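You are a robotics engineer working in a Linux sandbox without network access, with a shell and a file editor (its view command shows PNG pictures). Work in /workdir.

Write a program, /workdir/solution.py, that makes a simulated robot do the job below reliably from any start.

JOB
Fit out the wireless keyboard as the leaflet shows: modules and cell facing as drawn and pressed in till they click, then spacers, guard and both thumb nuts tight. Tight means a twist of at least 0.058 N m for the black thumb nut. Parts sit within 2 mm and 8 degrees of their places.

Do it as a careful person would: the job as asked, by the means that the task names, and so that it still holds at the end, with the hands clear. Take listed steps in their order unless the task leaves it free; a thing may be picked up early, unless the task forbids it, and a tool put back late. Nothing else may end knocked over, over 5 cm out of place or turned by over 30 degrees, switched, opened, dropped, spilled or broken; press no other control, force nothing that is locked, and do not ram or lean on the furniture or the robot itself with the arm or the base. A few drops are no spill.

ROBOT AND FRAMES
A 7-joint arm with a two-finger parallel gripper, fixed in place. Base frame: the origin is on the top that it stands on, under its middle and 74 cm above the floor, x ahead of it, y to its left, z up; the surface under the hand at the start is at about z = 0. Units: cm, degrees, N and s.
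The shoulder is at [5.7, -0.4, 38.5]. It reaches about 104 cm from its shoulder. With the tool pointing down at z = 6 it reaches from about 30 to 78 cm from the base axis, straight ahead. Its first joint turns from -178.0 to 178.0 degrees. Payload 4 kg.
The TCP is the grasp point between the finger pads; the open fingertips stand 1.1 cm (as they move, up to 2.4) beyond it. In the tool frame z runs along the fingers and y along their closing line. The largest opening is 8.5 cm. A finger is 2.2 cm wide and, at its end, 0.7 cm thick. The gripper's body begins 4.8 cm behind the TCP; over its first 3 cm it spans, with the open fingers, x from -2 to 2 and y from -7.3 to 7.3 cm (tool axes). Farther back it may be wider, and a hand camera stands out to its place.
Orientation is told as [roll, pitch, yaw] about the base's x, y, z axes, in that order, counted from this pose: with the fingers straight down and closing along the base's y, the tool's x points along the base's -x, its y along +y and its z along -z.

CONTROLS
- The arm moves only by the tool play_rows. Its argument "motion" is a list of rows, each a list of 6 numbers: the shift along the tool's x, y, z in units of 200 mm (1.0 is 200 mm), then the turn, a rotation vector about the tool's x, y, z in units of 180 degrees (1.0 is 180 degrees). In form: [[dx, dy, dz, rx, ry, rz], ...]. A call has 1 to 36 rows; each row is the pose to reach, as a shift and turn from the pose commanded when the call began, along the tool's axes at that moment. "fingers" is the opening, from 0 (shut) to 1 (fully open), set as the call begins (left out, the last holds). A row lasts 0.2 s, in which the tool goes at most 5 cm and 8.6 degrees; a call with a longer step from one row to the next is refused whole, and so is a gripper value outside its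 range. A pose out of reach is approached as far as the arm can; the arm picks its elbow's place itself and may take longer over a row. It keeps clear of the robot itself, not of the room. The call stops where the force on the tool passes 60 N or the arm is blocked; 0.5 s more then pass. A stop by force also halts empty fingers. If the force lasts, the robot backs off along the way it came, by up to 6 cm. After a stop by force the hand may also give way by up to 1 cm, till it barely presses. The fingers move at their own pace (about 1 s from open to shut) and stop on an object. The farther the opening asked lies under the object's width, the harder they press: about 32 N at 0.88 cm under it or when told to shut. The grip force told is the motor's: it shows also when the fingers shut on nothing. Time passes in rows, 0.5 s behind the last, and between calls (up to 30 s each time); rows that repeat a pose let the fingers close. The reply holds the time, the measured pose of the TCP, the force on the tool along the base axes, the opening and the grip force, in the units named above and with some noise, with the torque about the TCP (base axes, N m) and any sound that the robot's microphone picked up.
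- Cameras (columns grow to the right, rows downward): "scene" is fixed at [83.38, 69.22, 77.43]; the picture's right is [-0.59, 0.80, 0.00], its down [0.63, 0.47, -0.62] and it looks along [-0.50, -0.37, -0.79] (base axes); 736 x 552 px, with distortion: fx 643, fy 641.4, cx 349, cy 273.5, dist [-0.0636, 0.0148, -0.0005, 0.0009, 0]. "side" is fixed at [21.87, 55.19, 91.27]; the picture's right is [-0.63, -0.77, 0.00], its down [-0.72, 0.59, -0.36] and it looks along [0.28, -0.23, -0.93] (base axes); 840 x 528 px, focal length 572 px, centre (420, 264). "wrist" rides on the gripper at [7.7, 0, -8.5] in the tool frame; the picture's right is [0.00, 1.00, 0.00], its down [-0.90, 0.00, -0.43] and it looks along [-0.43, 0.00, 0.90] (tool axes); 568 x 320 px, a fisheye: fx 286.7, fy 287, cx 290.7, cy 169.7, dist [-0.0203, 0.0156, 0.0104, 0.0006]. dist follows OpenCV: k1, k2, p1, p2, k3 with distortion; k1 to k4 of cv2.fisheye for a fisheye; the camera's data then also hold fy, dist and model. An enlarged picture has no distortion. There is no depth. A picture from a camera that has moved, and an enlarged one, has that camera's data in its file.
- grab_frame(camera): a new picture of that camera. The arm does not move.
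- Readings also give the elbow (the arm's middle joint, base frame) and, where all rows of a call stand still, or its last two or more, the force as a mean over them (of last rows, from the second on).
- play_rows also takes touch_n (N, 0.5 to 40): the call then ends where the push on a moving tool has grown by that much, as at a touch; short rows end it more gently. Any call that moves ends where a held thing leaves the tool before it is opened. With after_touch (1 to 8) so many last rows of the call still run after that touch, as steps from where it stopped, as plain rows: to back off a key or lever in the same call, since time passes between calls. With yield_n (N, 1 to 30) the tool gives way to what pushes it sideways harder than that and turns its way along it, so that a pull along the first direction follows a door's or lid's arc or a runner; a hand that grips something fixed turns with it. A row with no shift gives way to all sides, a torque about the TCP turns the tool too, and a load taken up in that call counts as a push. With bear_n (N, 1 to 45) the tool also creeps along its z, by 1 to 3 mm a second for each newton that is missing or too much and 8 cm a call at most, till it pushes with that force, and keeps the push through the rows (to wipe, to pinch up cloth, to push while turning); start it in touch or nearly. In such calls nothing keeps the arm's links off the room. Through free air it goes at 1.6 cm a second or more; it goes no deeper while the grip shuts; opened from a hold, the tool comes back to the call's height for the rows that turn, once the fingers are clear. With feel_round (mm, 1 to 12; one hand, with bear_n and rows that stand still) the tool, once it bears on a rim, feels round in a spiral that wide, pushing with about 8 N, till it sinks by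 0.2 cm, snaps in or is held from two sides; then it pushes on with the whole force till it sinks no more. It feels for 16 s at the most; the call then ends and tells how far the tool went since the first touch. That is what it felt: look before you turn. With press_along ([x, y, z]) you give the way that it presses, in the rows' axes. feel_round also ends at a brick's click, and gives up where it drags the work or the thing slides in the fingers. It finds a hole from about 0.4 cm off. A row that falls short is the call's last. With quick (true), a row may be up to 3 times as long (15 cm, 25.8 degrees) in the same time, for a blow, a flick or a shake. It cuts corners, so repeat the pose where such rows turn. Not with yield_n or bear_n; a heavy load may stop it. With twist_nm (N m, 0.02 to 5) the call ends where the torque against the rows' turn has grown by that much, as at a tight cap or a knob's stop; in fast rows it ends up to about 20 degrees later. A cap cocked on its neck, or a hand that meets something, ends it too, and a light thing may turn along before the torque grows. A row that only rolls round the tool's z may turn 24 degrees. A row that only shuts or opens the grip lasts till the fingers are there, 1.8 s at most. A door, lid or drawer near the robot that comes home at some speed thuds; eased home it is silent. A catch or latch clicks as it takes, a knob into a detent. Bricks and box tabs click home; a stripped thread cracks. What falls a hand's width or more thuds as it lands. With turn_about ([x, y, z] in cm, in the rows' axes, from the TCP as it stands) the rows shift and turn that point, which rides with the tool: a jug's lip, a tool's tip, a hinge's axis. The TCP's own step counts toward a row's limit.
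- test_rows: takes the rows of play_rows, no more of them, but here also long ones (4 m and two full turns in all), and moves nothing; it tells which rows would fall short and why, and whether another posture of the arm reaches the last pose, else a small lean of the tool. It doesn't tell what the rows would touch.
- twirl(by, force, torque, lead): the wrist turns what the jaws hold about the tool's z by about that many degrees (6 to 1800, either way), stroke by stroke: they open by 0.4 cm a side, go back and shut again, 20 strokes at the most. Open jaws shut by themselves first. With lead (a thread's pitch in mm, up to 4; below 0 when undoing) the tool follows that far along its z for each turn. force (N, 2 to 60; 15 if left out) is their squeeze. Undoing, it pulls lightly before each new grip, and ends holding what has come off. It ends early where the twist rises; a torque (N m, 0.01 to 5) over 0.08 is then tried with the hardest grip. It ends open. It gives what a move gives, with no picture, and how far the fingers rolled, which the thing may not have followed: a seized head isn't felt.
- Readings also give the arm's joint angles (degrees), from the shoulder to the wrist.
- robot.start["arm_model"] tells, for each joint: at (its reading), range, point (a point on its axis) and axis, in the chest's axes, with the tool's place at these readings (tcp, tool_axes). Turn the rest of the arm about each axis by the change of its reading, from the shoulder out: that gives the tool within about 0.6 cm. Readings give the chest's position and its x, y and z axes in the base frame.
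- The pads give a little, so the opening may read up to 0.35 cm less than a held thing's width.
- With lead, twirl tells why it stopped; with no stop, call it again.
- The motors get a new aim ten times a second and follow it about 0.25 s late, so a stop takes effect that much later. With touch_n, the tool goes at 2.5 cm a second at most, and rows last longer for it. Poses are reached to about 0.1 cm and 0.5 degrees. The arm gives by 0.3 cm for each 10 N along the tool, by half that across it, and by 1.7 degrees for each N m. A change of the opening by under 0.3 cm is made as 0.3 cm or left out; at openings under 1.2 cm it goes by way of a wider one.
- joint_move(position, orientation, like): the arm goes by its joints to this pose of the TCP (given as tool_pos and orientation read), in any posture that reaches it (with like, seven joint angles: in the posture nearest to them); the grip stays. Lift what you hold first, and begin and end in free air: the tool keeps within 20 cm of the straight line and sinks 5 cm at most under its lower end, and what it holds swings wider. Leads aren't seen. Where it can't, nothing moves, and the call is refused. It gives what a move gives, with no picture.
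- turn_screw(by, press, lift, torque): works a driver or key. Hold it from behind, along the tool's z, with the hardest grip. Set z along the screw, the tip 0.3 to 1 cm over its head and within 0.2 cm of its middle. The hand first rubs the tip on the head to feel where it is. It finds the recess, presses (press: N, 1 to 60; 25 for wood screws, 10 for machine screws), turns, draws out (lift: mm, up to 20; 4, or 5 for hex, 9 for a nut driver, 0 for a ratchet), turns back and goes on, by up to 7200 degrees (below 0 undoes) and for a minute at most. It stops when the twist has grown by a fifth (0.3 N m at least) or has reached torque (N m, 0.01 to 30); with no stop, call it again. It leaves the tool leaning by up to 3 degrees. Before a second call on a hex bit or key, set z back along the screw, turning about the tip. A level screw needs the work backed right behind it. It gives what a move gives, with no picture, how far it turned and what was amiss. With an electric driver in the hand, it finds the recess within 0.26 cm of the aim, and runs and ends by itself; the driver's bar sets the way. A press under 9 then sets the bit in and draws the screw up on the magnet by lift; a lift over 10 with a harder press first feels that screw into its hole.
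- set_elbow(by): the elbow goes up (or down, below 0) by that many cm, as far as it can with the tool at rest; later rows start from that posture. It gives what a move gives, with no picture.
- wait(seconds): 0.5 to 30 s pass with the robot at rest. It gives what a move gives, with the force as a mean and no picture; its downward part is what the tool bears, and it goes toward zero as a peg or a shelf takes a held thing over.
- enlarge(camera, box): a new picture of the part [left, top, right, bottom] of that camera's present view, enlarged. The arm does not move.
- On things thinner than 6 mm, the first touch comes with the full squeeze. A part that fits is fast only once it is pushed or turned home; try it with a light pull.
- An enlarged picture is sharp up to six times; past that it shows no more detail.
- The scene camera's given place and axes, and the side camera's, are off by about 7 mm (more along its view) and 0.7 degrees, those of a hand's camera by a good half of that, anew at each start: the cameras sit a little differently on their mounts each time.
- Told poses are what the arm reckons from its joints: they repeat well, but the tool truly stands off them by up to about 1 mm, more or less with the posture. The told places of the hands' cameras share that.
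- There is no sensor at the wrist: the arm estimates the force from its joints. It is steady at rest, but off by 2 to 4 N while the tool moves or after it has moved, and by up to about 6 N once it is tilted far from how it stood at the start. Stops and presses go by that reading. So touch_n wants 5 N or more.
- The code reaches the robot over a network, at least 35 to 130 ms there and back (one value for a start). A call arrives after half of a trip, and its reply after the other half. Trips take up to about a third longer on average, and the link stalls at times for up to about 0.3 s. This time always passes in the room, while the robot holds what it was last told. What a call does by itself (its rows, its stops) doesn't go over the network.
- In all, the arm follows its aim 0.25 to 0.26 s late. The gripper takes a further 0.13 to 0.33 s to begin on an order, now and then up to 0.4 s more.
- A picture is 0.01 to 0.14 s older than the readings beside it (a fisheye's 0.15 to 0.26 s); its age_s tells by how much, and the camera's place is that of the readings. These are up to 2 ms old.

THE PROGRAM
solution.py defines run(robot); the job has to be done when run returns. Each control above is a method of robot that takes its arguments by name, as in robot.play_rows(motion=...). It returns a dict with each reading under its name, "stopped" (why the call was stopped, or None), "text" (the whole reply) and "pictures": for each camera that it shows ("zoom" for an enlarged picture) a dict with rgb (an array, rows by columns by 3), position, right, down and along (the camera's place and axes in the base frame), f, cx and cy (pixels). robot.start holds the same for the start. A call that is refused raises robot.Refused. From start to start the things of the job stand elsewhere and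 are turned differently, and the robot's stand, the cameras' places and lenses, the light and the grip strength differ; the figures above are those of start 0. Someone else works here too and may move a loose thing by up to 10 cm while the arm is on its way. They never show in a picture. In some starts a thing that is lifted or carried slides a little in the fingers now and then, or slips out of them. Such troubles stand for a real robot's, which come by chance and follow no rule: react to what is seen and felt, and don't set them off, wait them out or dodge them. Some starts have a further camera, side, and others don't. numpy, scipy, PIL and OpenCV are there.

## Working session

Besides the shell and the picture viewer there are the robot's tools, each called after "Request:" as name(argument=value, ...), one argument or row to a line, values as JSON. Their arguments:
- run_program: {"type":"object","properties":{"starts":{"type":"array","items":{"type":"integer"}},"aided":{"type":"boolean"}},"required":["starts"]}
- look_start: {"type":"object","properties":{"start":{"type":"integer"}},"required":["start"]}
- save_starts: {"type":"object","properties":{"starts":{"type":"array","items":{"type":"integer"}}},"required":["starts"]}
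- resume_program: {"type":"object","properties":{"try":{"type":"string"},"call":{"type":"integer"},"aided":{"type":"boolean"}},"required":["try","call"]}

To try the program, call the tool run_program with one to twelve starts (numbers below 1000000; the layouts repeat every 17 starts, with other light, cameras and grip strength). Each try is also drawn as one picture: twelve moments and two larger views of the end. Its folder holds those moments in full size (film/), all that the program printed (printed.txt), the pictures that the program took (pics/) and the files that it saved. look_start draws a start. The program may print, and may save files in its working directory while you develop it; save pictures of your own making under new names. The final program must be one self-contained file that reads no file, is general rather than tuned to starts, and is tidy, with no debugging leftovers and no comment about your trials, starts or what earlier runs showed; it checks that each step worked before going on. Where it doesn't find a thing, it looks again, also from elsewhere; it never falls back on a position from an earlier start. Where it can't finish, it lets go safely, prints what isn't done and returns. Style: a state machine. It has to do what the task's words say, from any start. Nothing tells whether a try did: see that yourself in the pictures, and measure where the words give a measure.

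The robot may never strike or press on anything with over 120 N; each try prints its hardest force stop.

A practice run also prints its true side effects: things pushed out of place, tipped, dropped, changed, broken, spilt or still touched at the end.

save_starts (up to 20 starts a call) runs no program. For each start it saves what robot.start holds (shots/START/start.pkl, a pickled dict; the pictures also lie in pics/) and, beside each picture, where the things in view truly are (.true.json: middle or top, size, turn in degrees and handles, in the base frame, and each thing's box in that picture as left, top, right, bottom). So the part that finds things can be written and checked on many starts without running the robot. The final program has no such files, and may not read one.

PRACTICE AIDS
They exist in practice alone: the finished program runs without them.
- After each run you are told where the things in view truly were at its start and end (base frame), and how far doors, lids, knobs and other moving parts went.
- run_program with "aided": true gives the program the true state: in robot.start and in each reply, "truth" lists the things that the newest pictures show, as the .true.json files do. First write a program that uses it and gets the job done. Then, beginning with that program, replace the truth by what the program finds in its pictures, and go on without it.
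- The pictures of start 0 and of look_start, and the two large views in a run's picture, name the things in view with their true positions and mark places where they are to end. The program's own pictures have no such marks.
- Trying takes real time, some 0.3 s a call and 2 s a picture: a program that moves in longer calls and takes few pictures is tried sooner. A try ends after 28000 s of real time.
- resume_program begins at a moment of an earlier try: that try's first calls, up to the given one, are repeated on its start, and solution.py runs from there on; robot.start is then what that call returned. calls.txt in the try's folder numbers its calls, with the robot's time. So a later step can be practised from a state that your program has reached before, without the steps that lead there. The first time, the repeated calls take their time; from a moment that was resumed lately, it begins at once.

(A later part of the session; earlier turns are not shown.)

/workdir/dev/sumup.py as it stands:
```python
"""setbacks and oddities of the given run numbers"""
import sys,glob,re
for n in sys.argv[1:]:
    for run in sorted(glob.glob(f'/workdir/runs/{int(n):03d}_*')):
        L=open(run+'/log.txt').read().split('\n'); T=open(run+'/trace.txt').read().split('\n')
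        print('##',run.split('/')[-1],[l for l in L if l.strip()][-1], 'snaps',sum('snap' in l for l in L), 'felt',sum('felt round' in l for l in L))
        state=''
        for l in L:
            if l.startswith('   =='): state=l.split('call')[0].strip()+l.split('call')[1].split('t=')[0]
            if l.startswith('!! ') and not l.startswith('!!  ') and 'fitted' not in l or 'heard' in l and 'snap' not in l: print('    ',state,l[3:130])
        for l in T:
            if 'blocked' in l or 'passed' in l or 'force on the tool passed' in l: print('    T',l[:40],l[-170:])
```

```bash
cd /workdir; python dev/sumup.py 41 | head -50; grep -A45 "begin_step guard" runs/041_start102/log.txt | cut -c1-200; grep -A50 "begin_step right spacer" runs/041_start107/log.txt | cut -c1-200; grep "examine" runs/041_start107/log.txt | head -12
```

```text
## 041_start102 !! Not done: guard, left thumb nut, right thumb nut snaps 4 felt 0
     == [61] 418 line_up guard  line_up: the guard has left the fingers
     == [63] 419 locate guard  locate: the held thing left the tool; the commanded pose is now the measured one
     == [65] 420 locate guard  locate: the guard was not found
     == [67] 474 locate guard  locate: the guard was not found
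     == [69] 528 locate guard  locate: the guard was not found
     == [70] 582 finish guard  Not done: guard, left thumb nut, right thumb nut
## 041_start103 !! The keyboard is fitted out. snaps 4 felt 1
     == [62] 398 line_up left thumb nut  line_up: the left thumb nut has slid in the fingers
## 041_start104 !! The keyboard is fitted out. snaps 4 felt 0
## 041_start105 !! The keyboard is fitted out. snaps 4 felt 0
## 041_start106 !! The keyboard is fitted out. snaps 4 felt 0
## 041_start107 !! Not done: right spacer, guard, left thumb nut, right thumb nut snaps 4 felt 1
     == [49] 334 pick right spacer  pick: the right spacer is not where it was
     == [52] 346 pick right spacer  pick: the fingers did not close on the right spacer as planned
     == [55] 362 pick right spacer  pick: the fingers did not close on the right spacer as planned
     == [58] 381 pick right spacer  pick: there is no room to grip the right spacer
     == [61] 387 pick right spacer  pick: there is no room to grip the right spacer
     == [64] 393 pick right spacer  pick: there is no room to grip the right spacer
     == [67] 399 pick right spacer  pick: there is no room to grip the right spacer
     == [70] 405 pick right spacer  pick: there is no room to grip the right spacer
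     == [73] 411 pick right spacer  pick: there is no room to grip the right spacer
     == [76] 417 pick right spacer  pick: there is no room to grip the right spacer
     == [79] 423 pick right spacer  pick: there is no room to grip the right spacer
     == [80] 423 finish right spacer  Not done: right spacer, guard, left thumb nut, right thumb nut
## 041_start108 !! The keyboard is fitted out. snaps 4 felt 0
## 041_start109 !! The keyboard is fitted out. snaps 4 felt 2
## 041_start110 !! The keyboard is fitted out. snaps 4 felt 1
     == [39] 280 pick left spacer  pick: the left spacer is not where it was
## 041_start111 !! The keyboard is fitted out. snaps 4 felt 0
## 041_start112 !! The keyboard is fitted out. snaps 4 felt 0
## 041_start113 !! The keyboard is fitted out. snaps 4 felt 1
     == [66] 428 pick left thumb nut  pick: the left thumb nut is not where it was
   == [58] call 404 begin_step guard t=701
   == [59] call 404 pick guard t=701
   grasp width 5.4 open 6.5 lean 0 work 0.0 cost 0.01 (pic 87)
   hover support 0.76 [ 0.01 -0.04 -0.    0.11  0.12 -0.05]
   shut 5.4 43.0 (pic 88)
   held support 0.76 [-0.    0.01 -0.02  0.   -0.04 -0.05]
   == [60] call 416 bring guard t=720
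   == [61] call 418 line_up guard t=722
!! line_up: the guard has left the fingers
   == [62] call 419 recover guard t=723
   == [63] call 419 locate guard t=723
!! locate: the held thing left the tool; the commanded pose is now the measured one
   == [64] call 420 recover guard t=724
   == [65] call 420 locate guard t=724 (pic 89) (pic 90)
   guard support 0.38 [ 0.03  0.54  1.94 -3.15  0.45 -0.33] (pic 91) (pic 92) (pic 93) (pic 94)
   guard support 0.31 [-1.22  8.1  -0.05  1.04 -0.72 -0.09] (pic 95) (pic 96) (pic 97) (pic 98)
   guard support 0.50 [-0.31  8.76  0.09 -1.63 -0.63 -0.47] (pic 99) (pic 100) (pic 101) (pic 102)
   guard support 0.40 [ 26.4    1.41   0.31  11.2   -9.81 -89.55] (pic 103) (pic 104) (pic 105) (pic 106)
   guard support 0.33 [-16.75  -8.94   0.14  -4.39  -0.04  -0.01]
!! locate: the guard was not found
   == [66] call 474 recover guard t=893
   == [67] call 474 locate guard t=893 (pic 107) (pic 108)
   guard support 0.46 [ 0.03  2.06  2.05  1.38  1.04 -0.26] (pic 109) (pic 110) (pic 111) (pic 112)
   guard support 0.35 [-1.28  8.04  0.19  0.87  1.36  0.15] (pic 113) (pic 114) (pic 115) (pic 116)
   guard support 0.53 [-0.31  8.68  0.27 -2.1   0.33  0.15] (pic 117) (pic 118) (pic 119) (pic 120)
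   guard support 0.41 [ 26.33   1.42   0.35  11.22  -9.85 -89.6 ] (pic 121) (pic 122) (pic 123) (pic 124)
   guard support 0.40 [-16.65  -8.74   0.82   0.1    0.01  -0.04]
!! locate: the guard was not found
   == [68] call 528 recover guard t=1062
   == [69] call 528 locate guard t=1062 (pic 125) (pic 126)
   guard support 0.37 [ 0.03 -0.11  2.12  0.15 -0.8   0.64] (pic 127) (pic 128) (pic 129) (pic 130)
   guard support 0.32 [-1.18  8.08 -0.19 -1.27 -2.2  -0.14] (pic 131) (pic 132) (pic 133) (pic 134)
   guard support 0.46 [-0.33  8.77  0.28  1.94  0.32  0.04] (pic 135) (pic 136) (pic 137) (pic 138)
   guard support 0.42 [ 26.27   1.42   0.42  14.98 -14.02 -88.84] (pic 139) (pic 140) (pic 141) (pic 142)
   guard support 0.37 [-17.02  -8.74   1.07   3.16  -0.91  -0.42]
!! locate: the guard was not found
   == [70] call 582 finish guard t=1230
!! Not done: guard, left thumb nut, right thumb nut
   == [48] call 334 begin_step right spacer t=559
   == [49] call 334 pick right spacer t=559
   grasp width 1.2 open 2.3 lean 12 work 1.0 cost 1.45 (pic 75)
   hover support 0.05 [-0.01 -0.04 -0.    0.    0.    0.03]
!! pick: the right spacer is not where it was
   == [50] call 339 recover right spacer t=568
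   == [51] call 340 locate right spacer t=571 (pic 76) (pic 77)
   examine right spacer: credit 2.37 support 0.98 tilt 90 yaw 96 [61.59 32.9   0.54] 1
   == [52] call 346 pick right spacer t=578
   grasp width 1.2 open 1.8 lean 16 work 4.0 cost 7.12 (pic 78)
   hover support 0.94 [-0.03 -0.   -0.   -0.    0.   -0.17]
   shut 0.0 32.0
!! pick: the fingers did not close on the right spacer as planned
   == [53] call 355 recover right spacer t=607
   == [54] call 356 locate right spacer t=610 (pic 79) (pic 80)
   examine right spacer: credit 1.75 support 0.92 tilt 90 yaw -83 [61.53 33.88  0.51] 1
   == [55] call 362 pick right spacer t=617
   grasp width 1.2 open 1.8 lean 16 work 4.0 cost 7.13 (pic 81)
   hover support 0.92 [ 0.03 -0.   -0.01  0.03 -0.   -0.05]
   shut 0.0 30.0
!! pick: the fingers did not close on the right spacer as planned
   == [56] call 374 recover right spacer t=644
   == [57] call 375 locate right spacer t=647 (pic 82) (pic 83)
   examine right spacer: credit 2.18 support 0.98 tilt 90 yaw 100 [61.49 34.09  0.54] 1
   == [58] call 381 pick right spacer t=656
!! pick: there is no room to grip the right spacer
   == [59] call 381 recover right spacer t=656
   == [60] call 381 locate right spacer t=656 (pic 84) (pic 85)
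   examine right spacer: credit 2.25 support 0.97 tilt 90 yaw 100 [61.5  34.08  0.55] 1
   == [61] call 387 pick right spacer t=665
!! pick: there is no room to grip the right spacer
   == [62] call 387 recover right spacer t=665
   == [63] call 387 locate right spacer t=665 (pic 86) (pic 87)
   examine right spacer: credit 2.08 support 0.95 tilt 90 yaw -80 [61.5  34.08  0.55] 1
   == [64] call 393 pick right spacer t=675
!! pick: there is no room to grip the right spacer
   == [65] call 393 recover right spacer t=675
   == [66] call 393 locate right spacer t=675 (pic 88) (pic 89)
   examine right spacer: credit 2.11 support 0.95 tilt 90 yaw 100 [61.5  34.11  0.52] 1
   == [67] call 399 pick right spacer t=684
!! pick: there is no room to grip the right spacer
   == [68] call 399 recover right spacer t=684
   == [69] call 399 locate right spacer t=684 (pic 90) (pic 91)
   examine right spacer: credit 2.10 support 0.96 tilt 90 yaw -80 [61.5  34.11  0.52] 1
   == [70] call 405 pick right spacer t=694
!! pick: there is no room to grip the right spacer
   == [71] call 405 recover right spacer t=694
   == [72] call 405 locate right spacer t=694 (pic 92) (pic 93)
   examine right spacer: credit 2.03 support 0.95 tilt 90 yaw 100 [61.5  34.09  0.56] 1
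   == [73] call 411 pick right spacer t=703
!! pick: there is no room to grip the right spacer
   examine left spacer: credit 1.58 support 0.99 tilt 0 yaw 116 [73.35 12.88  2.02] 1 (pic 16) (pic 17)
   examine right spacer: credit 1.26 support 0.87 tilt 52 yaw -147 [61.61 31.89  1.11] 1 (pic 18) (pic 19)
   examine left thumb nut: credit 1.23 support 0.76 tilt 0 yaw 93 [68.8  12.68  1.91] 1 (pic 20) (pic 21)
   examine right thumb nut: credit 1.71 support 0.72 tilt 0 yaw 167 [68.17 22.49  1.91] 1 (pic 22) (pic 23) (pic 24) (pic 25)
   examine blue module: credit 4.61 support 0.86 tilt 0 yaw -127 [41.13 -2.35  1.92] 1 (pic 26) (pic 27)
   examine red module: credit 3.27 support 0.97 tilt 0 yaw -81 [39.02  2.73  1.93] 1 (pic 28) (pic 29)
   examine purple module: credit 1.70 support 0.78 tilt 32 yaw -93 [30.53  1.6   1.3 ] 1 (pic 30) (pic 31)
   examine cell: credit 3.22 support 0.82 tilt 157 yaw -135 [45.61 -6.83  1.74] 1
   examine red module: credit 3.21 support 0.75 tilt 0 yaw -90 [40.37  4.11  1.92] 1
   examine purple module: credit 3.53 support 0.80 tilt 0 yaw -90 [39.94  4.43  1.89] 1
   examine right spacer: credit 2.37 support 0.98 tilt 90 yaw 96 [61.59 32.9   0.54] 1
   examine right spacer: credit 1.75 support 0.92 tilt 90 yaw -83 [61.53 33.88  0.51] 1
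```

```bash
cd /workdir; wc -l src/*; cat dev/mk.sh; ls dev runs | head -100
```

```text
  186 src/s0_geom.py
  104 src/s1_models.py
  353 src/s2_vision.py
  202 src/s3_arm.py
  380 src/s4_plan.py
  154 src/s5_eyes.py
  490 src/s6_job.py
 1869 total
cd /workdir; if [ "$1" = final ]; then cat src/s*.py | grep -v '#dbg$' > solution.py; else cat src/s*.py dev/dbg.py $1 > solution.py; fi; python -m py_compile solution.py
dev:
ba.py
ba3.pkl
base.py
cal
collect.py
cols.pkl
common.py
dbg.py
ds.py
e1.py
ed.py
fit2.py
fit_kb.py
fit_parts.py
heldset.py
mk.sh
mont.py
off.py
ortho.py
pics.py
resume.py
st.py
sumup.py
t1.py
t10.py
t11.py
t12.py
t13.py
t14.py
t15.py
t16.py
t17.py
t2.py
t20.py
t21.py
t22.py
t23.py
t24.py
t3.py
t4.py
t5.py
t6.py
t7.py
t8.py
t9.py
t_board.py
t_grip.py
t_kin.py
t_stand.py
vis0.py
x1.py
x2.py
x3.py
x_press.py
x_push.py

runs:
003_start3
004_start3
005_start3
006_start3
007_start3
008_start10
009_start0
009_start2
009_start3
009_start4
009_start5
009_start7
010_start1
010_start11
010_start12
010_start13
010_start14
010_start15
010_start16
010_start6
010_start8
010_start9
011_start16
012_start16
013_start16
014_start16
015_start16
016_start16
017_start16
018_start16
019_start16
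020_start16
021_start0
021_start1
021_start2
021_start3
021_start4
021_start5
022_start5
023_start1
024_start1
025_start1
```

```bash
cd /workdir; cat src/s0_geom.py src/s1_models.py
```

```text
"""Fits out the wireless keyboard: three modules, the cell, two spacers, the guard and two thumb nuts.

Lengths are in cm, angles in degrees, and poses are 4 x 4 matrices in the robot's base frame.
Every thing is known as a set of painted convex solids. The same solids serve to find it in the
pictures and to keep the hand clear of it.
"""
import collections
import functools
import itertools

import cv2
import numpy as np
from scipy.linalg import block_diag
from scipy.ndimage import gaussian_filter
from scipy.optimize import least_squares
from scipy.spatial import ConvexHull
from scipy.spatial.transform import Rotation

X, Y, Z = np.eye(3)


class Setback(Exception):
    """A step did not work; the state machine decides how to go on."""


class Refusal(Setback):
    """The robot would not take an order, and nothing moved."""


# ---------------------------------------------------------------- geometry

def turn(vector):
    return cv2.Rodrigues(np.radians(np.asarray(vector, float)))[0]


def turn_of(R):
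    return np.degrees(Rotation.from_matrix(R[:3, :3]).as_rotvec())


def pose(p=(0, 0, 0), R=None):
    T = np.eye(4)
    T[:3, 3] = p
    if R is not None:
        T[:3, :3] = R
    return T


def inverse(T):
    return pose(-T[:3, :3].T @ T[:3, 3], T[:3, :3].T)


def carry(T, points):
    return np.asarray(points, float) @ T[:3, :3].T + T[:3, 3]


def nudged(T, shift=(0, 0, 0), spin=(0, 0, 0)):
    """The pose shifted, and turned about its own origin, along the axes of its parent frame."""
    return pose(T[:3, 3] + shift, turn(spin) @ T[:3, :3])


def gap(A, B):
    """The shift and the turn that lead from pose A to pose B."""
    return np.r_[B[:3, 3] - A[:3, 3], turn_of(B[:3, :3] @ A[:3, :3].T)]


def norm(v):
    return np.linalg.norm(v, axis=-1)


def unit(v):
    return v / (norm(v)[..., None] + 1e-12)


def angle(a, b):
    return np.degrees(np.arccos(np.clip(unit(a) @ unit(b), -1, 1)))


def wrap(a):
    return (a + 180) % 360 - 180


def heading(v):
    return np.degrees(np.arctan2(v[1], v[0]))


def righting(a, b=Z):
    """The least turn that brings direction a to direction b."""
    axis = np.cross(a, b)
    return turn(unit(axis if norm(axis) > 1e-9 else np.cross(a, X + 0.3 * Y)) * angle(a, b))


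def level(T, z):
    """The pose set upright at the height z."""
    return pose([T[0, 3], T[1, 3], z], righting(T[:3, 2]) @ T[:3, :3])


def hand_axes(azimuth, pitch=0.0, roll=0.0):
    """Fingers down and the camera toward azimuth; a pitch above 0 leans the hand away from the camera's side."""
    return turn(Z * azimuth) @ np.diag([1.0, -1.0, -1.0]) @ turn(Y * pitch) @ turn(X * roll)


def span(half, middle=0.0):
    return middle - half, middle + half


def ladder(reach, step):
    return np.arange(-int(reach / step), int(reach / step) + 1) * step


def box(x, y, z):
    return np.array(list(itertools.product(x, y, z)), float)


def ring(radius, z, sides=24, at=(0, 0)):
    a = np.arange(sides) * 2 * np.pi / sides
    return np.c_[at[0] + radius * np.cos(a), at[1] + radius * np.sin(a), np.full(sides, z)]


def rod(radius, z, sides=24, at=(0, 0)):
    return np.vstack([ring(radius, height, sides, at) for height in z])


def skin(x, y, z, step):
    """Points spread over the faces of a box."""
    axes = [np.linspace(a, b, max(2, int(np.ceil(abs(b - a) / step)) + 1)) for a, b in (x, y, z)]
    grid = box(*axes)
    return grid[((grid == grid.min(0)) | (grid == grid.max(0))).any(1)]


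class Shape:
    """Painted convex solids, with points strung along their edges."""

    def __init__(self, solids, spacing=0.1):
        self.paints = np.array([paint for paint, _ in solids])
        self.solids = [np.asarray(points, float) for _, points in solids]
        self.corners = np.vstack(self.solids)
        planes, edges = [], []
        for k, points in enumerate(self.solids):
            hull = ConvexHull(points)
            faces = hull.equations
            planes.append(np.unique(faces.round(6), axis=0))
            for i, j in [(i, j) for i, row in enumerate(hull.neighbors) for j in row if j > i]:
                bend = faces[i, :3] @ faces[j, :3]
                a, b = points[list(set(hull.simplices[i]) & set(hull.simplices[j]))]
                if bend < 0.99999 and norm(b - a) > 0.01:
                    count = max(1, int(norm(b - a) / spacing))
                    rest = np.r_[unit(b - a), faces[i, :3], faces[j, :3], bend > 0.85, k]
                    edges += [np.r_[a + (b - a) * (n + 0.5) / count, rest] for n in range(count)]
        self.first = np.cumsum([0] + [len(p) for p in planes[:-1]])
        self.planes = np.vstack(planes).astype(np.float32)
        edges = np.array(edges)
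        self.dots, self.tangents, self.left, self.right = np.split(edges[:, :12], 4, axis=1)
        self.smooth, self.owner = edges[:, 12] > 0, edges[:, 13].astype(int)
        self.low, self.high, self.radius = self.corners.min(0), self.corners.max(0), norm(self.corners).max()
        hull = np.unique(ConvexHull(self.corners).equations.round(3), axis=0)
        stable = hull[((-hull[:, :3] * hull[:, 3:]) @ hull[:, :3].T + hull[:, 3]).max(1) < 0.04]
        self.ups, self.heights = unit(-stable[:, :3]), -stable[:, 3]
        self.bold = np.array([norm(np.ptp(points, axis=0)) > 0.65 for points in self.solids])[self.owner]

    def cast(self, origin, rays):
        """For each ray, the solid that it meets first (-1 for none) and how far off that is."""
        slope = self.planes[:, :3] @ rays.T.astype(np.float32)
        slope[slope == 0] = 1e-9
        far = -(self.planes[:, :3] @ origin + self.planes[:, 3]).astype(np.float32)[:, None] / slope
        enter = np.maximum.reduceat(np.where(slope < 0, far, -np.inf), self.first)
        leave = np.minimum.reduceat(np.where(slope > 0, far, np.inf), self.first)
        enter[(enter >= leave) | (enter < 0)] = np.inf
        depth = enter.min(0)
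        return np.where(np.isfinite(depth), enter.argmin(0), -1), depth

    def edges_seen(self, eye, fine=True):
        """The indices of the edge points that show from there; those of tiny solids only if fine."""
        toward, paints = eye - self.dots, self.paints[self.owner]
        left, right = (self.left * toward).sum(1) > 0, (self.right * toward).sum(1) > 0
        index = np.flatnonzero(np.where(self.smooth, left != right, left | right | (paints == "glass"))
                               & (self.bold | fine) & (paints != "unseen"))
        toward, aside = toward[index], 0.02 * unit(np.cross(self.tangents[index], toward[index]))
        open_air = self.cast(eye, unit(-toward))[1] > norm(toward) - np.where(self.smooth[index], 0.3, 0.03)
        beside = [self.cast(eye, unit(s * aside - toward))[0] == self.owner[index] for s in (-1, 1)]
        return index[open_air & (beside[0] | beside[1]) | (paints[index] == "glass")]

    def distance(self, points):
        """How far each point lies outside the solids, at the least."""
        heights = self.planes[:, :3] @ points.T.astype(np.float32) + self.planes[:, 3:]
        return np.maximum.reduceat(heights, self.first).min(0)


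# ---------------------------------------------------------------- the things

COLOURS = dict(white=(200, 200, 200), black=(35, 35, 38), hole=(5, 5, 5), blue=(30, 50, 130), red=(150, 40, 35),
               purple=(80, 35, 110), gold=(170, 135, 65), steel=(120, 120, 120), unseen=(170, 170, 160))

# Each paint's shades, from the dullest to the one under glare.
SHADES = dict(blue=[(12, 22, 60), (25, 42, 105), (70, 80, 145), (165, 168, 200)],
              red=[(70, 12, 14), (140, 30, 34), (160, 85, 92), (215, 175, 185)],
              purple=[(45, 18, 70), (90, 45, 130), (130, 100, 160), (185, 165, 205)],
              green=[(8, 42, 18), (28, 95, 48), (60, 160, 95), (85, 170, 115)],
              gold=[(22, 35, 10), (55, 65, 22), (100, 75, 22), (185, 135, 45), (235, 210, 110)],
              black=[(8, 18, 14), (12, 12, 12), (30, 30, 33), (65, 65, 72)],
              steel=[(85, 85, 85), (140, 140, 145), (245, 245, 255)],
              hole=[(0, 0, 0), (12, 7, 3)])

TELLTALES = dict(blue=dict(blue=1), red=dict(red=1), purple=dict(purple=1, black=0.3, gold=0.3), cell=dict(green=1, red=1),
                 spacer=dict(gold=1), nut=dict(black=1))

# The kit's frame lies on the table under the middle of the green board: x to the right, y toward the leaflet.
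BOARD_TOP, DECK, ROW = 1.0, 2.2, -0.65
SOCKET_TOP, STUD_TOP, STUDS, HOLDER = DECK + 0.7, DECK + 2.89, (-9.4, 9.4), -5.8
SIDES = ("left", "right")
SOCKETS = dict(blue=(-1.6, 1.052, 1.675, 0.762, 12), red=(2.3, 0.921, 0.914, 0.635, 6), purple=(6.0, 0.67, 1.294, 0.381, 9))


def keyboard_solids():
    solids = [("white", box(span(10.2), (-5.0, 2.17), (DECK - 0.01, DECK))),
              ("unseen", box(span(9.65), (-10.4, -4.65), (DECK, DECK + 1.65)))]
    for paint, (x, half_x, half_y, row, count) in SOCKETS.items():
        solids += [(paint, box(span(half_x + 0.257, x), span(half_y + 0.257, ROW), (DECK, DECK + 0.003))),
                   ("black", box(span(half_x, x), span(half_y, ROW), (DECK, SOCKET_TOP)))]
    for x in STUDS:
        solids += [("gold", rod(0.553, (DECK, DECK + 0.003), 24, (x, ROW))),
                   ("steel", np.vstack([rod(0.198, (DECK, STUD_TOP - 0.19), 16, (x, ROW)), ring(0.08, STUD_TOP, 16, (x, ROW))]))]
    solids.append(("black", box(span(0.941, HOLDER), span(2.843, ROW), (DECK, DECK + 0.163))))
    for paint, side in (("red", 1), ("black", -1)):
        solids.append((paint, box(span(0.589, HOLDER), span(0.137, ROW + side * 2.708), (DECK, DECK + 1.378))))
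        solids += [("steel", box(span(0.084, HOLDER + x), span(0.3, ROW + side * 1.8), (DECK, DECK + 1.08))) for x in (-0.841, 0.841)]
    return solids


def fixture_solids():
    """The keyboard's nest, and the foam blocks, pegs, rails and pins that the parts came on."""
    wood = [box(span(11.1), (-11.5, 3.0), (0, DECK - 0.2))]
    wood += [box(span(0.2, x), span(0.3, y), (0, 1.65)) for x in span(0.93, -17.5) for y in span(1.8, -4)]
    wood += [box(span(0.3, x), span(2.2, 8.5), (0, 1.7)) for x in span(6.4)]
    wood += [rod(0.17, (0, 2.0), 8, (x, y)) for x in (17, 23) for y in (4.5, -4)]
    foam = [box(span(half_x, x), span(half_y, y), (0, 1.7))
            for x, y, half_x, half_y in ((-23.5, 5.5, 1.05, 1.7), (-17.5, 5.5, 0.92, 0.95), (-23.5, -4, 0.67, 1.3))]
    return [("gold", points) for points in wood] + [("black", points) for points in foam]


def leaflet_solids():
    """A leaning sheet on a prop, printed with a frame of panels; its origin lies under the middle of its foot."""
    face = pose([0, 0, 0.3], turn(X * 60))
    panels = [box(x, y, (0, 0.01)) for x in ((-20.1, 0), (0, 20.1)) for y in ((1.0, 9.75), (9.75, 18.45), (18.45, 27.25))]
    return [("paper", carry(face, points)) for points in panels + [box(span(21), (0.15, 30.3), (-0.4, 0))]] \
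        + [("unseen", [(x, y, z) for x in span(20.9) for y, z in ((0.6, 0), (15.4, 26), (19.5, 0))])]


KEYBOARD = Shape(keyboard_solids(), 0.15)
BOARD = Shape([("mat", box(span(29), span(11.5), (0, BOARD_TOP)))], 50)
FIXTURES = Shape(fixture_solids(), 5)
LEAFLET = Shape(leaflet_solids(), 0.5)
STAND = Shape([("unseen", box((-9, 15), (-12, 23), (0, 10.3))), ("unseen", rod(6, (0, 30), 8, (6, 0))),
               ("unseen", rod(5, (0, 90), 8, (-3, 17)))], 50)
OBSTACLE = Shape([("unseen", rod(1.5, (0, 3), 8))], 50)
LEAFLET_ZONE = Shape([("unseen", [(x, y, z) for x in (-34, 34) for y, z in ((12, 0), (26, 27), (40, 27), (40, 0))])], 50)


def module_solids(paint, half_x, half_y, fittings, pads=True):
    """A module's frame lies in the middle of its board; its marked end is toward y."""
    row, count = SOCKETS[paint][3:]
    solids = [(paint, box(span(half_x), span(half_y), span(0.08)))]
    solids += [(finish, box(span(half), y, (0.08, top))) for finish, half, y, top in fittings]
    for x in (-row, row):
        solids.append(("black", box(span(0.125, x), span(0.127 * count), (-0.33, -0.08))))
        for y in (np.arange(count) - (count - 1) / 2) * 0.254:
            solids.append(("gold", box(span(0.034, x), span(0.034, y), (-0.88, -0.33))))
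            solids += [("gold", rod(0.097, (0.08, 0.082), 12, (x, y)))] * pads
    return solids


def lying(points):
    return points[:, [0, 2, 1]]


SHAPES = dict(
    blue=Shape(module_solids("blue", 0.9, 1.65, [("steel", 0.41, (1.04, 1.7), 0.4), ("black", 0.35, (-0.6, 0.1), 0.175)])),
    red=Shape(module_solids("red", 0.8, 1.4, [("steel", 0.485, (-1.18, 0.28), 0.3)])),
    purple=Shape(module_solids("purple", 0.7, 1.9, [("black", 0.6, (-1.8, 1.2), 0.295), ("gold", 0.45, (1.2, 1.91), 0.195)], False)),
    cell=Shape([("green", lying(rod(0.705, (-2.33, 1.25)))), ("red", lying(rod(0.705, (1.25, 2.34)))),
                ("steel", lying(rod(0.7, (-2.48, -2.33)))), ("steel", lying(rod(0.27, (2.34, 2.48))))]),
    spacer=Shape([("gold", rod(0.6, span(1.0), 6)), ("hole", rod(0.22, span(1.002), 6))]),
    nut=Shape([("black", np.vstack([rod(0.79, (-0.28, 0.34)), rod(0.73, (-0.35, 0.42)), ring(0.44, -0.45)])), ("black", rod(0.44, (-0.88, -0.45))),
               ("hole", rod(0.21, (-0.882, 0.422)))]))
SHAPES["guard"] = Shape([("glass", np.vstack([rod(0.5, span(0.15), 16, (x, y)) for x in span(9.7) for y in span(2.2)]))]
                        + [("glass", rod(0.22, span(0.15), 16, (x, 0))) for x in STUDS], 0.12)
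MARKS = dict(dict.fromkeys(SOCKETS, [1.5 * Y, -1.5 * Y, X]), cell=[2 * Y, -2 * Y], spacer=[Z, -Z], nut=[Z, -Z])

# The grips from straight above with which a part can be seated: the pads' offsets along it, and their depths below its origin.
SEATING_GRIPS = dict(dict.fromkeys(SOCKETS, ((0, -0.3, 0.3, -0.6, 0.6), (0.5, 0.4))), cell=((0, -0.25, 0.25), (0.45, 0.3)),
                     spacer=((0, -0.4, 0.4), (0.4, 0.1, -0.2)), nut=((0,), (0.5, 0.3)), guard=((1.4,), (0.4, 0.2, 0.05)))
```

```bash
cd /workdir; cat src/s2_vision.py
```

```text
# ---------------------------------------------------------------- pictures

class View:
    """An enlarged picture and the pose of the camera that took it."""

    def __init__(self, picture, correction, white=(1, 1, 1)):
        axes = np.array([picture["right"], picture["down"], picture["along"]]).T
        self.told = pose(picture["position"], Rotation.from_matrix(axes).as_matrix())
        self.pose = self.told @ correction
        self.f, self.centre = picture["f"], np.array([picture["cx"], picture["cy"]])
        self.image = cv2.GaussianBlur(np.float32(picture["rgb"] / white), (0, 0), 0.8)
        self.size = np.array(self.image.shape[1::-1])
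        self.masks = []

    @property
    def eye(self):
        return self.pose[:3, 3]

    def project(self, points):
        q = (points - self.eye) @ self.pose[:3, :3]
        return q[..., :2] / np.maximum(q[..., 2:], 1e-3) * self.f + self.centre

    def rays(self, pixels):
        flat = (pixels - self.centre) / self.f
        return unit(np.concatenate([flat, np.ones_like(flat[..., :1])], -1) @ self.pose[:3, :3].T)

    def holds(self, pixels, border=3):
        return ((pixels >= border) & (pixels < self.size - border)).all(-1)

    def scale(self, point):
        """Pixels for each cm at that point."""
        return self.f / ((point - self.eye) @ self.pose[:3, 2])

    def sample(self, pixels, blur=0.0):
        image = cv2.GaussianBlur(self.image, (0, 0), blur) if blur > 0.5 else self.image
        pixels = pixels.astype(np.float32)
        return cv2.remap(image, pixels[..., 0], pixels[..., 1], cv2.INTER_LINEAR, borderMode=cv2.BORDER_REPLICATE)

    def edge_map(self, faint):
        """At each pixel a vector at twice the angle of the edge there, of length 1 for a clear one."""
        smooth = cv2.GaussianBlur(self.image, (0, 0), 1.1)
        dx, dy = (cv2.Sobel(smooth, -1, *order) / (smooth.mean(2, keepdims=True) + 40) for order in ((1, 0), (0, 1)))
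        twofold = np.dstack([(dx * dx - dy * dy).sum(2), 2 * (dx * dy).sum(2)])
        return twofold / (norm(twofold)[..., None] + faint)

    def cast(self, shape, T, rays):
        return shape.cast(carry(inverse(T), self.eye), rays @ T[:3, :3])

    def hidden(self, rays, depth):
        """Which rays meet one of the things in front (masks) short of the given depth."""
        covered = np.zeros(len(rays), bool)
        for shape, T in self.masks:
            covered |= self.cast(shape, T, rays)[1] < depth
        return covered


def outline(shape, T, view, fine=True):
    """The edge points that the view shows, with their pixels and their normals in the picture."""
    index = shape.edges_seen(carry(inverse(T), view.eye), fine)
    points = carry(T, shape.dots[index])
    pixels = view.project(points)
    normals = unit(view.project(points + 0.01 * shape.tangents[index] @ T[:3, :3].T) - pixels)[:, ::-1] * [-1, 1]
    keep = view.holds(pixels, 5)
    for side in (-4, 4):
        keep &= ~view.hidden(view.rays(pixels + side * normals), norm(points - view.eye))
    return points[keep], pixels[keep], normals[keep]


def edge_offsets(view, pixels, normals, reach):
    """Along each normal, the offset of the nearest clear edge and its contrast."""
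    steps = np.arange(-np.ceil(reach) - 2, np.ceil(reach) + 3)
    line = pixels[:, None] + normals[:, None] * steps[:, None]
    across = (normals[:, ::-1] * [1, -1])[:, None]
    colour = sum(view.sample(line + w * across) for w in (-2, 0, 2)) / 3
    slope = norm(colour[:, 2:] - colour[:, :-2]) / ((colour[:, 2:] + colour[:, :-2]).mean(2) / 2 + 40)
    before, here, after = slope[:, :-2], slope[:, 1:-1], slope[:, 2:]
    steps = steps[2:-2]
    merit = np.minimum(here, 0.4) * ((here >= before) & (here > after)) * np.exp(-0.5 * (steps / (0.6 * reach)) ** 2)
    pick = np.arange(len(pixels)), merit.argmax(1)
    fine = 0.5 * (before - after)[pick] / ((before + after - 2 * here)[pick] - 1e-9)
    return steps[pick[1]] + np.clip(fine, -0.5, 0.5), here[pick] * (merit[pick] > 0)


class Fit:
    """A pose laid on the edges in pictures. support is the share of the outline that the pictures bear out.

    doubt tells how far the pose may be from T: three shifts along the axes given, and three turns about them.
    """

    def __init__(self, shape, T, views, reaches, doubt=(1, 1, 1, 20, 20, 20), axes=np.eye(3)):
        play = [0.03 * view.scale(T[:3, 3]) if len(views) > 1 else 1e-3 for view in views for _ in "uv"]
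        frame = block_diag(axes, axes, np.eye(len(play)))
        prior = frame / np.square(np.r_[doubt, play]) @ frame.T
        self.pose, self.support, self.certainty = T, 0.0, prior[:6, :6]
        self.slips = np.zeros((len(views), 2))
        for reach in reaches:
            J, offsets, contrast = (np.concatenate(column) for column in zip(*(
                self.equations(shape, view, k, reach) for k, view in enumerate(views))))
            if len(J) < 10:
                return
            clear = np.clip((contrast - 0.02) / 0.08, 0, 1)
            step, pull = np.zeros(len(prior)), prior @ np.r_[gap(self.pose, T), -self.slips.ravel()]
            for width in np.maximum(0.7, 0.6 * reach * 0.75 ** np.arange(6)):
                weights = clear / (1 + ((offsets - J @ step) / width) ** 2) ** 2 / 4
                normal = J.T @ (J * weights[:, None]) + prior
                step = np.linalg.solve(normal, J.T @ (weights * offsets) + pull)
            self.pose, self.certainty = nudged(self.pose, step[:3], step[3:6]), normal[:6, :6]
            self.slips += step[6:].reshape(-1, 2)
            self.support = np.mean(clear * (np.abs(offsets - J @ step) < 1.2))

    def equations(self, shape, view, k, reach):
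        points, pixels, normals = outline(shape, self.pose, view, reach < 6)
        if not len(points):
            return np.zeros((0, 6 + self.slips.size)), [], []
        shift = np.stack([((view.project(points + 1e-4 * e) - pixels) * normals).sum(1) for e in (X, Y, Z)], 1) / 1e-4
        spin = np.radians(np.cross(points - self.pose[:3, 3], shift))
        slip = np.kron(np.eye(len(self.slips))[k], normals)
        return (np.hstack([shift, spin, slip]), *edge_offsets(view, pixels + self.slips[k], normals, reach))


def pixel_grid(low, high, step):
    return np.dstack(np.meshgrid(np.arange(low[0], high[0], step), np.arange(low[1], high[1], step)))


def slide_onto(shape, T, view, reach, grain=0.15):
    """Slides a drawing of the shape over the picture by up to reach; gives the pose and how alike they are there."""
    middle = carry(T, shape.corners.mean(0))
    step = max(2.0, grain * view.scale(middle))
    corners = view.project(carry(T, shape.corners))
    low, high = np.maximum(corners.min(0), 0), np.minimum(corners.max(0), view.size)
    if (high - low).min() < 8 * step:
        return T, 0.0
    grid = pixel_grid(low, high, step)
    rays = view.rays(grid.reshape(-1, 2))
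    solid, depth = view.cast(shape, T, rays)
    drawing = np.float32([np.mean(COLOURS[paint]) for paint in shape.paints])[solid].reshape(grid.shape[:2])
    known = (np.isfinite(depth) & ~view.hidden(rays, depth)).reshape(grid.shape[:2]).astype(np.float32)
    margin = int(reach * view.scale(middle) / step) + 1
    seen = view.sample(pixel_grid(low - margin * step, high + margin * step, step), step / 2).mean(2)
    alike = np.nan_to_num(cv2.matchTemplate(seen, drawing, cv2.TM_CCOEFF_NORMED, mask=known), posinf=0, neginf=0)
    _, best, _, at = cv2.minMaxLoc(alike)
    ray = view.rays(view.project(middle) + (np.array(at) - margin) * step)
    return nudged(T, view.eye + ray * (middle - view.eye)[2] / ray[2] - middle), best


def sweep(shape, T, views, shifts, spins, step):
    """Of the poses shifted and turned from T, those in which the shape's outline best meets the edges."""
    maps = [cv2.GaussianBlur(view.edge_map(0.1), (0, 0), 0.5 * step * view.scale(T[:3, 3])) for view in views]
    seen, found = [], []
    for view in views:
        index = shape.edges_seen(carry(inverse(T), view.eye), False)
        toward = carry(T, shape.dots[index]) - view.eye
        index = index[~view.hidden(unit(toward), norm(toward) - 0.05)]
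        seen.append(index[np.linspace(0, len(index) - 1, min(len(index), 150)).astype(int)])
    for spin in spins if all(map(len, seen)) else ():
        turned, merit = nudged(T, spin=spin), 0
        for view, edges, index in zip(views, maps, seen):
            points = carry(turned, shape.dots[index])
            a, b = unit(view.project(points + 0.01 * shape.tangents[index] @ turned[:3, :3].T) - view.project(points)).T
            q = np.float32((points - view.eye) @ view.pose[:3, :3]) + np.float32(shifts @ view.pose[:3, :3])[:, None]
            met = cv2.remap(edges, q[..., :2] / q[..., 2:] * np.float32(view.f) + np.float32(view.centre), None, cv2.INTER_NEAREST)
            merit = merit + met.reshape(len(q), -1) @ np.float32(np.c_[b * b - a * a, -2 * a * b].ravel())
        found.append((merit.max(), nudged(turned, shifts[merit.argmax()])))
    return [T for _, T in sorted(found, key=lambda entry: -entry[0])[:3]] or [T]


def sweep_level(shape, T, views, reach, turns, step=0.3):
    """A sweep over shifts on the level and turns about the vertical."""
    shifts = box(ladder(reach[0], step), ladder(reach[1], step), [0]) @ T[:3, :3].T
    return sweep(shape, T, views, shifts, np.outer(turns, Z), step)


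def tint(colours):
    """Colours in terms that shade changes little: two ratios and a muted brightness."""
    logs = np.log(np.asarray(colours, np.float32) + 10)
    return np.stack([logs[..., 0] - logs[..., 1], logs[..., 2] - logs[..., 1], 0.15 * logs.mean(-1)], -1)


def likeness(tints, paint):
    """From 0 to 1, how well each tint goes with the range of the paint's shades."""
    least = np.full(tints.shape[:-1], np.inf, np.float32)
    shades = tint(SHADES[paint])
    for a, b in zip(shades, shades[1:]):
        share = np.clip((tints - a) @ (b - a) / ((b - a) @ (b - a)), 0, 1)
        least = np.minimum(least, norm(tints - a - share[..., None] * (b - a)))
    return 1 / (1 + (least / 0.1) ** 4)


def commonness(tints, examples):
    """From 0 to 1, how usual each tint is among the examples, or among their shadows."""
    def cells(values):
        return tuple(np.clip((values - [-1, -1, 0.3]) / 0.025, 0, [79, 79, 23]).astype(int).reshape(-1, 3).T)

    counts = np.zeros((80, 80, 24))
    for darker, weight in enumerate((1, 0.6, 0.4, 0.2, 0.1, 0.04)):
        np.add.at(counts, cells(examples - [0, 0, 0.03 * darker]), weight / len(examples))
    return np.tanh(gaussian_filter(counts, (1.2, 1.2, 0.8))[cells(tints)] / 0.001).reshape(tints.shape[:-1])


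class Pattern:
    """Spots on a shape's faces and dots on its long edges, with the directions from which each one shows."""

    def __init__(self, shape, marks):
        self.marks = np.array(marks)
        dice = np.random.default_rng(0)
        hulls = [ConvexHull(points) for points in shape.solids]
        triangles = np.vstack([hull.points[hull.simplices] for hull in hulls])
        areas = norm(np.cross(triangles[:, 1] - triangles[:, 0], triangles[:, 2] - triangles[:, 0])) / 2
        pick = np.searchsorted(np.cumsum(areas), (np.arange(500) + 0.5) / 500 * areas.sum())
        spots = (triangles[pick] * dice.dirichlet((1, 1, 1), 500)[..., None]).sum(1)
        normals = np.vstack([hull.equations[:, :3] for hull in hulls])[pick] * areas.sum() / 500
        paints = np.repeat(shape.paints, [len(hull.simplices) for hull in hulls])[pick]
        self.directions = unit(dice.normal(size=(400, 3)))
        exposed = np.array([shape.cast(eye, unit(spots - eye))[1] > norm(spots - eye) - 0.001 for eye in 19 * self.directions])
        keep = exposed.any(0)
        self.spots, self.normals, self.exposed = np.float32(spots[keep]), np.float32(normals[keep]), exposed[:, keep]
        self.paints, self.layers = np.unique(paints[keep], return_inverse=True)
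        seen = [shape.edges_seen(eye, False) for eye in 19 * self.directions]
        picks = np.array([index[np.linspace(0, len(index) - 1, 100).astype(int)] for index in seen])
        self.dots, self.tangents = np.float32(shape.dots[picks]), np.float32(shape.tangents[picks])
        self.length = np.array([len(index) for index in seen]) * 0.1


class Match:
    """Rates many poses of a pattern at once by the colours and the edges in one view."""
    STEP = 4

    def __init__(self, pattern, view, centre, radius):
        self.pattern, self.view, self.scale = pattern, view, view.scale(centre) / self.STEP
        grid = pixel_grid((0, 0), view.size, self.STEP)
        tints = tint(view.sample(grid, 1.5))
        shown = ~view.hidden(view.rays(grid.reshape(-1, 2)), norm(centre - view.eye) + 0.5).reshape(grid.shape[:2])
        around = shown & (norm(grid - view.project(centre)) > radius * view.scale(centre))
        usual = commonness(tints, tints[around if around.sum() > 500 else shown])
        maps = [np.clip(np.log((likeness(tints, paint) + 0.02) / (usual + 0.02)) / 3, -1, 1) for paint in pattern.paints]
        maps += list(cv2.resize(view.edge_map(0.3), grid.shape[1::-1], interpolation=cv2.INTER_AREA).transpose(2, 0, 1))
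        self.sharp = np.float32(maps) * shown

    def blur(self, width):
        self.maps = gaussian_filter(self.sharp, (0, width * self.scale, width * self.scale))
        self.maps[-2:] *= np.hypot(1, 1.6 * width * self.scale)
        self.maps[:, [0, -1]] = self.maps[:, :, [0, -1]] = 0

    def rate(self, R, t, slip=(0, 0)):
        pattern, view = self.pattern, self.view
        toward = np.float32((unit(view.eye - t)[:, None] @ R)[:, 0])
        side = (toward @ pattern.directions.T).argmax(1)
        axes, origin = np.float32(R.transpose(0, 2, 1) @ view.pose[:3, :3]), np.float32((t - view.eye) @ view.pose[:3, :3])[:, None]

        def cells(q):
            return [np.clip((q[..., k] / q[..., 2] * view.f + view.centre[k] + slip[k]) / self.STEP + 0.5, 0, size - 1).astype(np.int32)
                    for k, size in zip((1, 0), self.maps.shape[1:])]

        rows, columns = cells(pattern.spots @ axes + origin)
        colour = (np.maximum(toward @ pattern.normals.T, 0) * pattern.exposed[side] * self.maps[pattern.layers, rows, columns]).sum(1)
        rows, columns = cells(pattern.dots[side] @ axes + origin)
        a, b = np.moveaxis((pattern.tangents[side] @ axes)[..., :2], 2, 0)
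        edge = (b * b - a * a) * self.maps[-2, rows, columns] - 2 * a * b * self.maps[-1, rows, columns]
        return colour + 0.25 * pattern.length[side] * (edge - 0.3 * (a * a + b * b)).mean(1)


def breed(matches, R, t, freedom, count):
    """Breeds the best from many guesses at a pose; gives the leading ones that differ from each other."""
    dice, marks = np.random.default_rng(0), matches[0].pattern.marks
    for width, kept, rounds in ((0.2, 200, 4), (0.1, 80, 5), (0.05, 30, 6), (0.025, 12, 6)):
        for match in matches:
            match.blur(width)
        merit = sum(match.rate(R, t) for match in matches)
        leaders = distinct(marks @ R.transpose(0, 2, 1) + t[:, None], merit, kept)
        R, t, merit = R[leaders], t[leaders], merit[leaders]
        for _ in range(rounds):
            steps = width * dice.uniform(0.2, 1, (12 * len(R), 1)) * dice.normal(size=(12 * len(R), 6)) @ freedom
            young_R, young_t = Rotation.from_rotvec(steps[:, 3:]).as_matrix() @ np.tile(R, (12, 1, 1)), np.tile(t, (12, 1)) + steps[:, :3]
            young = sum(match.rate(young_R, young_t) for match in matches)
            best = young.reshape(12, -1).argmax(0) * len(R) + np.arange(len(R))
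            better = young[best] > merit
            R[better], t[better], merit[better] = young_R[best[better]], young_t[best[better]], young[best[better]]
    return [pose(t[k], R[k]) for k in distinct(marks @ R.transpose(0, 2, 1) + t[:, None], merit, count)]


def distinct(marks, merit, count):
    order, leaders = np.argsort(-merit), []
    while len(order) and len(leaders) < count:
        leaders.append(order[0])
        order = order[norm(marks[order] - marks[order[0]]).max(1) > 0.3]
    return leaders


@functools.lru_cache(None)
def pattern_of(kind):
    return Pattern(SHAPES[kind], MARKS[kind])


def best_fit(fits, matches):
    """Of (odds, fit) pairs the likeliest fit; its credit is how well both edges and colours bear it out."""
    for odds, fit in fits:
        merit = np.mean([match.rate(fit.pose[None, :3, :3], fit.pose[None, :3, 3], slip) for match, slip in zip(matches, fit.slips)])
        fit.credit = odds * fit.support * merit
    return max((fit for _, fit in fits), key=lambda fit: fit.credit)


def recognise(kind, views, spot, ground):
    """The fit of a part that lies about there: at rest on the ground or, less likely, leaning on something."""
    shape, dice, count = SHAPES[kind], np.random.default_rng(0), 10000
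    matches = [Match(pattern_of(kind), view, spot, shape.radius + 1) for view in views]
    R, t = Rotation.random(count, random_state=0).as_matrix(), spot + dice.normal(size=(count, 3)) * [0.55, 0.55, 0.35]
    fits = [(0.88, Fit(shape, T, views, (12, 8, 6, 4, 3, 2))) for T in breed(matches, R, t, np.eye(6), 3)]
    rest = (R[:, 2] @ shape.ups.T).argmax(1)
    R = Rotation.from_rotvec(dice.uniform(0, 2 * np.pi, (count, 1)) * Z).as_matrix() @ np.array([righting(up) for up in shape.ups])[rest]
    t[:, 2] = ground + shape.heights[rest]
    fits += [(1.0, Fit(shape, T, views, (10, 8, 6, 4, 3, 2), (1, 1, 0.03, 0.3, 0.3, 20)))
             for T in breed(matches, R, t, np.diag([1, 1, 0, 0, 0, 1]), 4)]
    return best_fit(fits, matches)


def follow(kind, view, T, hand):
    """The fit of a held part that should be at T, but may have slid or swung between the pads."""
    shape, axes, step = SHAPES[kind], hand[:3, :3], 2.5 / view.scale(T[:3, 3])
    sight, closing, swing = unit(T[:3, 3] - view.eye), axes[:, 1], np.clip(115 * step / shape.radius, 1.5, 3.5)
    doubt = (0.3, 0.03, 0.03, 0.1, 1.5, 0.2) if kind == "guard" else (0.15, 0.1, 0.06, 1, 2, 2)

    def best(starts, shifts, swings):
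        guesses = [guess for start in starts for guess in sweep(shape, start, [view], shifts, np.outer(swings, closing), step)]
        return max((Fit(shape, guess, [view], (5, 4, 3, 2), doubt, axes) for guess in guesses), key=lambda fit: fit.support)

    spun = [T @ pose(R=turn(Z * spin)) for spin in (range(0, 60, 10) if kind == "spacer" else (0,))]
    stayed = best(spun, box(ladder(0.14, step), ladder(0.1, step), [0]) @ axes.T, ladder(swing, swing))
    slides = box(ladder(0.8, step), ladder(0.1, step), ladder(0.6, 0.15)) @ np.array([np.cross(closing, sight), closing, sight])
    slid = best([stayed.pose if stayed.support > 0.5 else T], slides, ladder(12 * swing, swing))
    return slid if slid.support > 1.15 * stayed.support + 0.02 else stayed


def blobs(kind, views, room, middle, radius):
    """Spots that stand out in the part's colours where no known thing has them, the strongest first."""
    grid = pixel_grid(middle[:2] - radius, middle[:2] + radius, 0.25)
    points = np.dstack([grid, room.floor(grid.reshape(-1, 2), ("board", "keyboard")).reshape(grid.shape[:2]) + 0.7])
    strength, shown = 0, 0
    for view in views:
        pixels = view.project(points)
        rays, tints = view.rays(pixels.reshape(-1, 2)), tint(view.sample(pixels, 0.08 * view.scale(middle)))
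        known = room.paints_met(view.eye, rays).reshape(grid.shape[:2])
        clear = view.holds(pixels) & ~view.hidden(rays, np.inf).reshape(known.shape) & (known != "paper")
        marks = 0
        for paint, weight in TELLTALES[kind].items():
            like = likeness(tints, paint)
            like -= cv2.morphologyEx(cv2.GaussianBlur(like, (0, 0), 1), cv2.MORPH_OPEN, np.ones((13, 13)))
            marks += weight * np.maximum(like, 0) * cv2.erode(np.uint8(clear & (known != paint)), np.ones((4, 4)))
        marks *= np.where(np.isin(known, ("", "mat")), 1, 0.4)
        strength, shown = strength + np.sqrt(gaussian_filter(marks, 1.6 * SHAPES[kind].radius + 0.5)), shown + clear
    strength = (strength / np.maximum(shown, 1.5)) ** 2
    peaks = (strength == cv2.dilate(strength, np.ones((9, 9)))) & (strength > 0.012)
    return sorted(zip(strength[peaks], points[peaks]), key=lambda peak: -peak[0])
```

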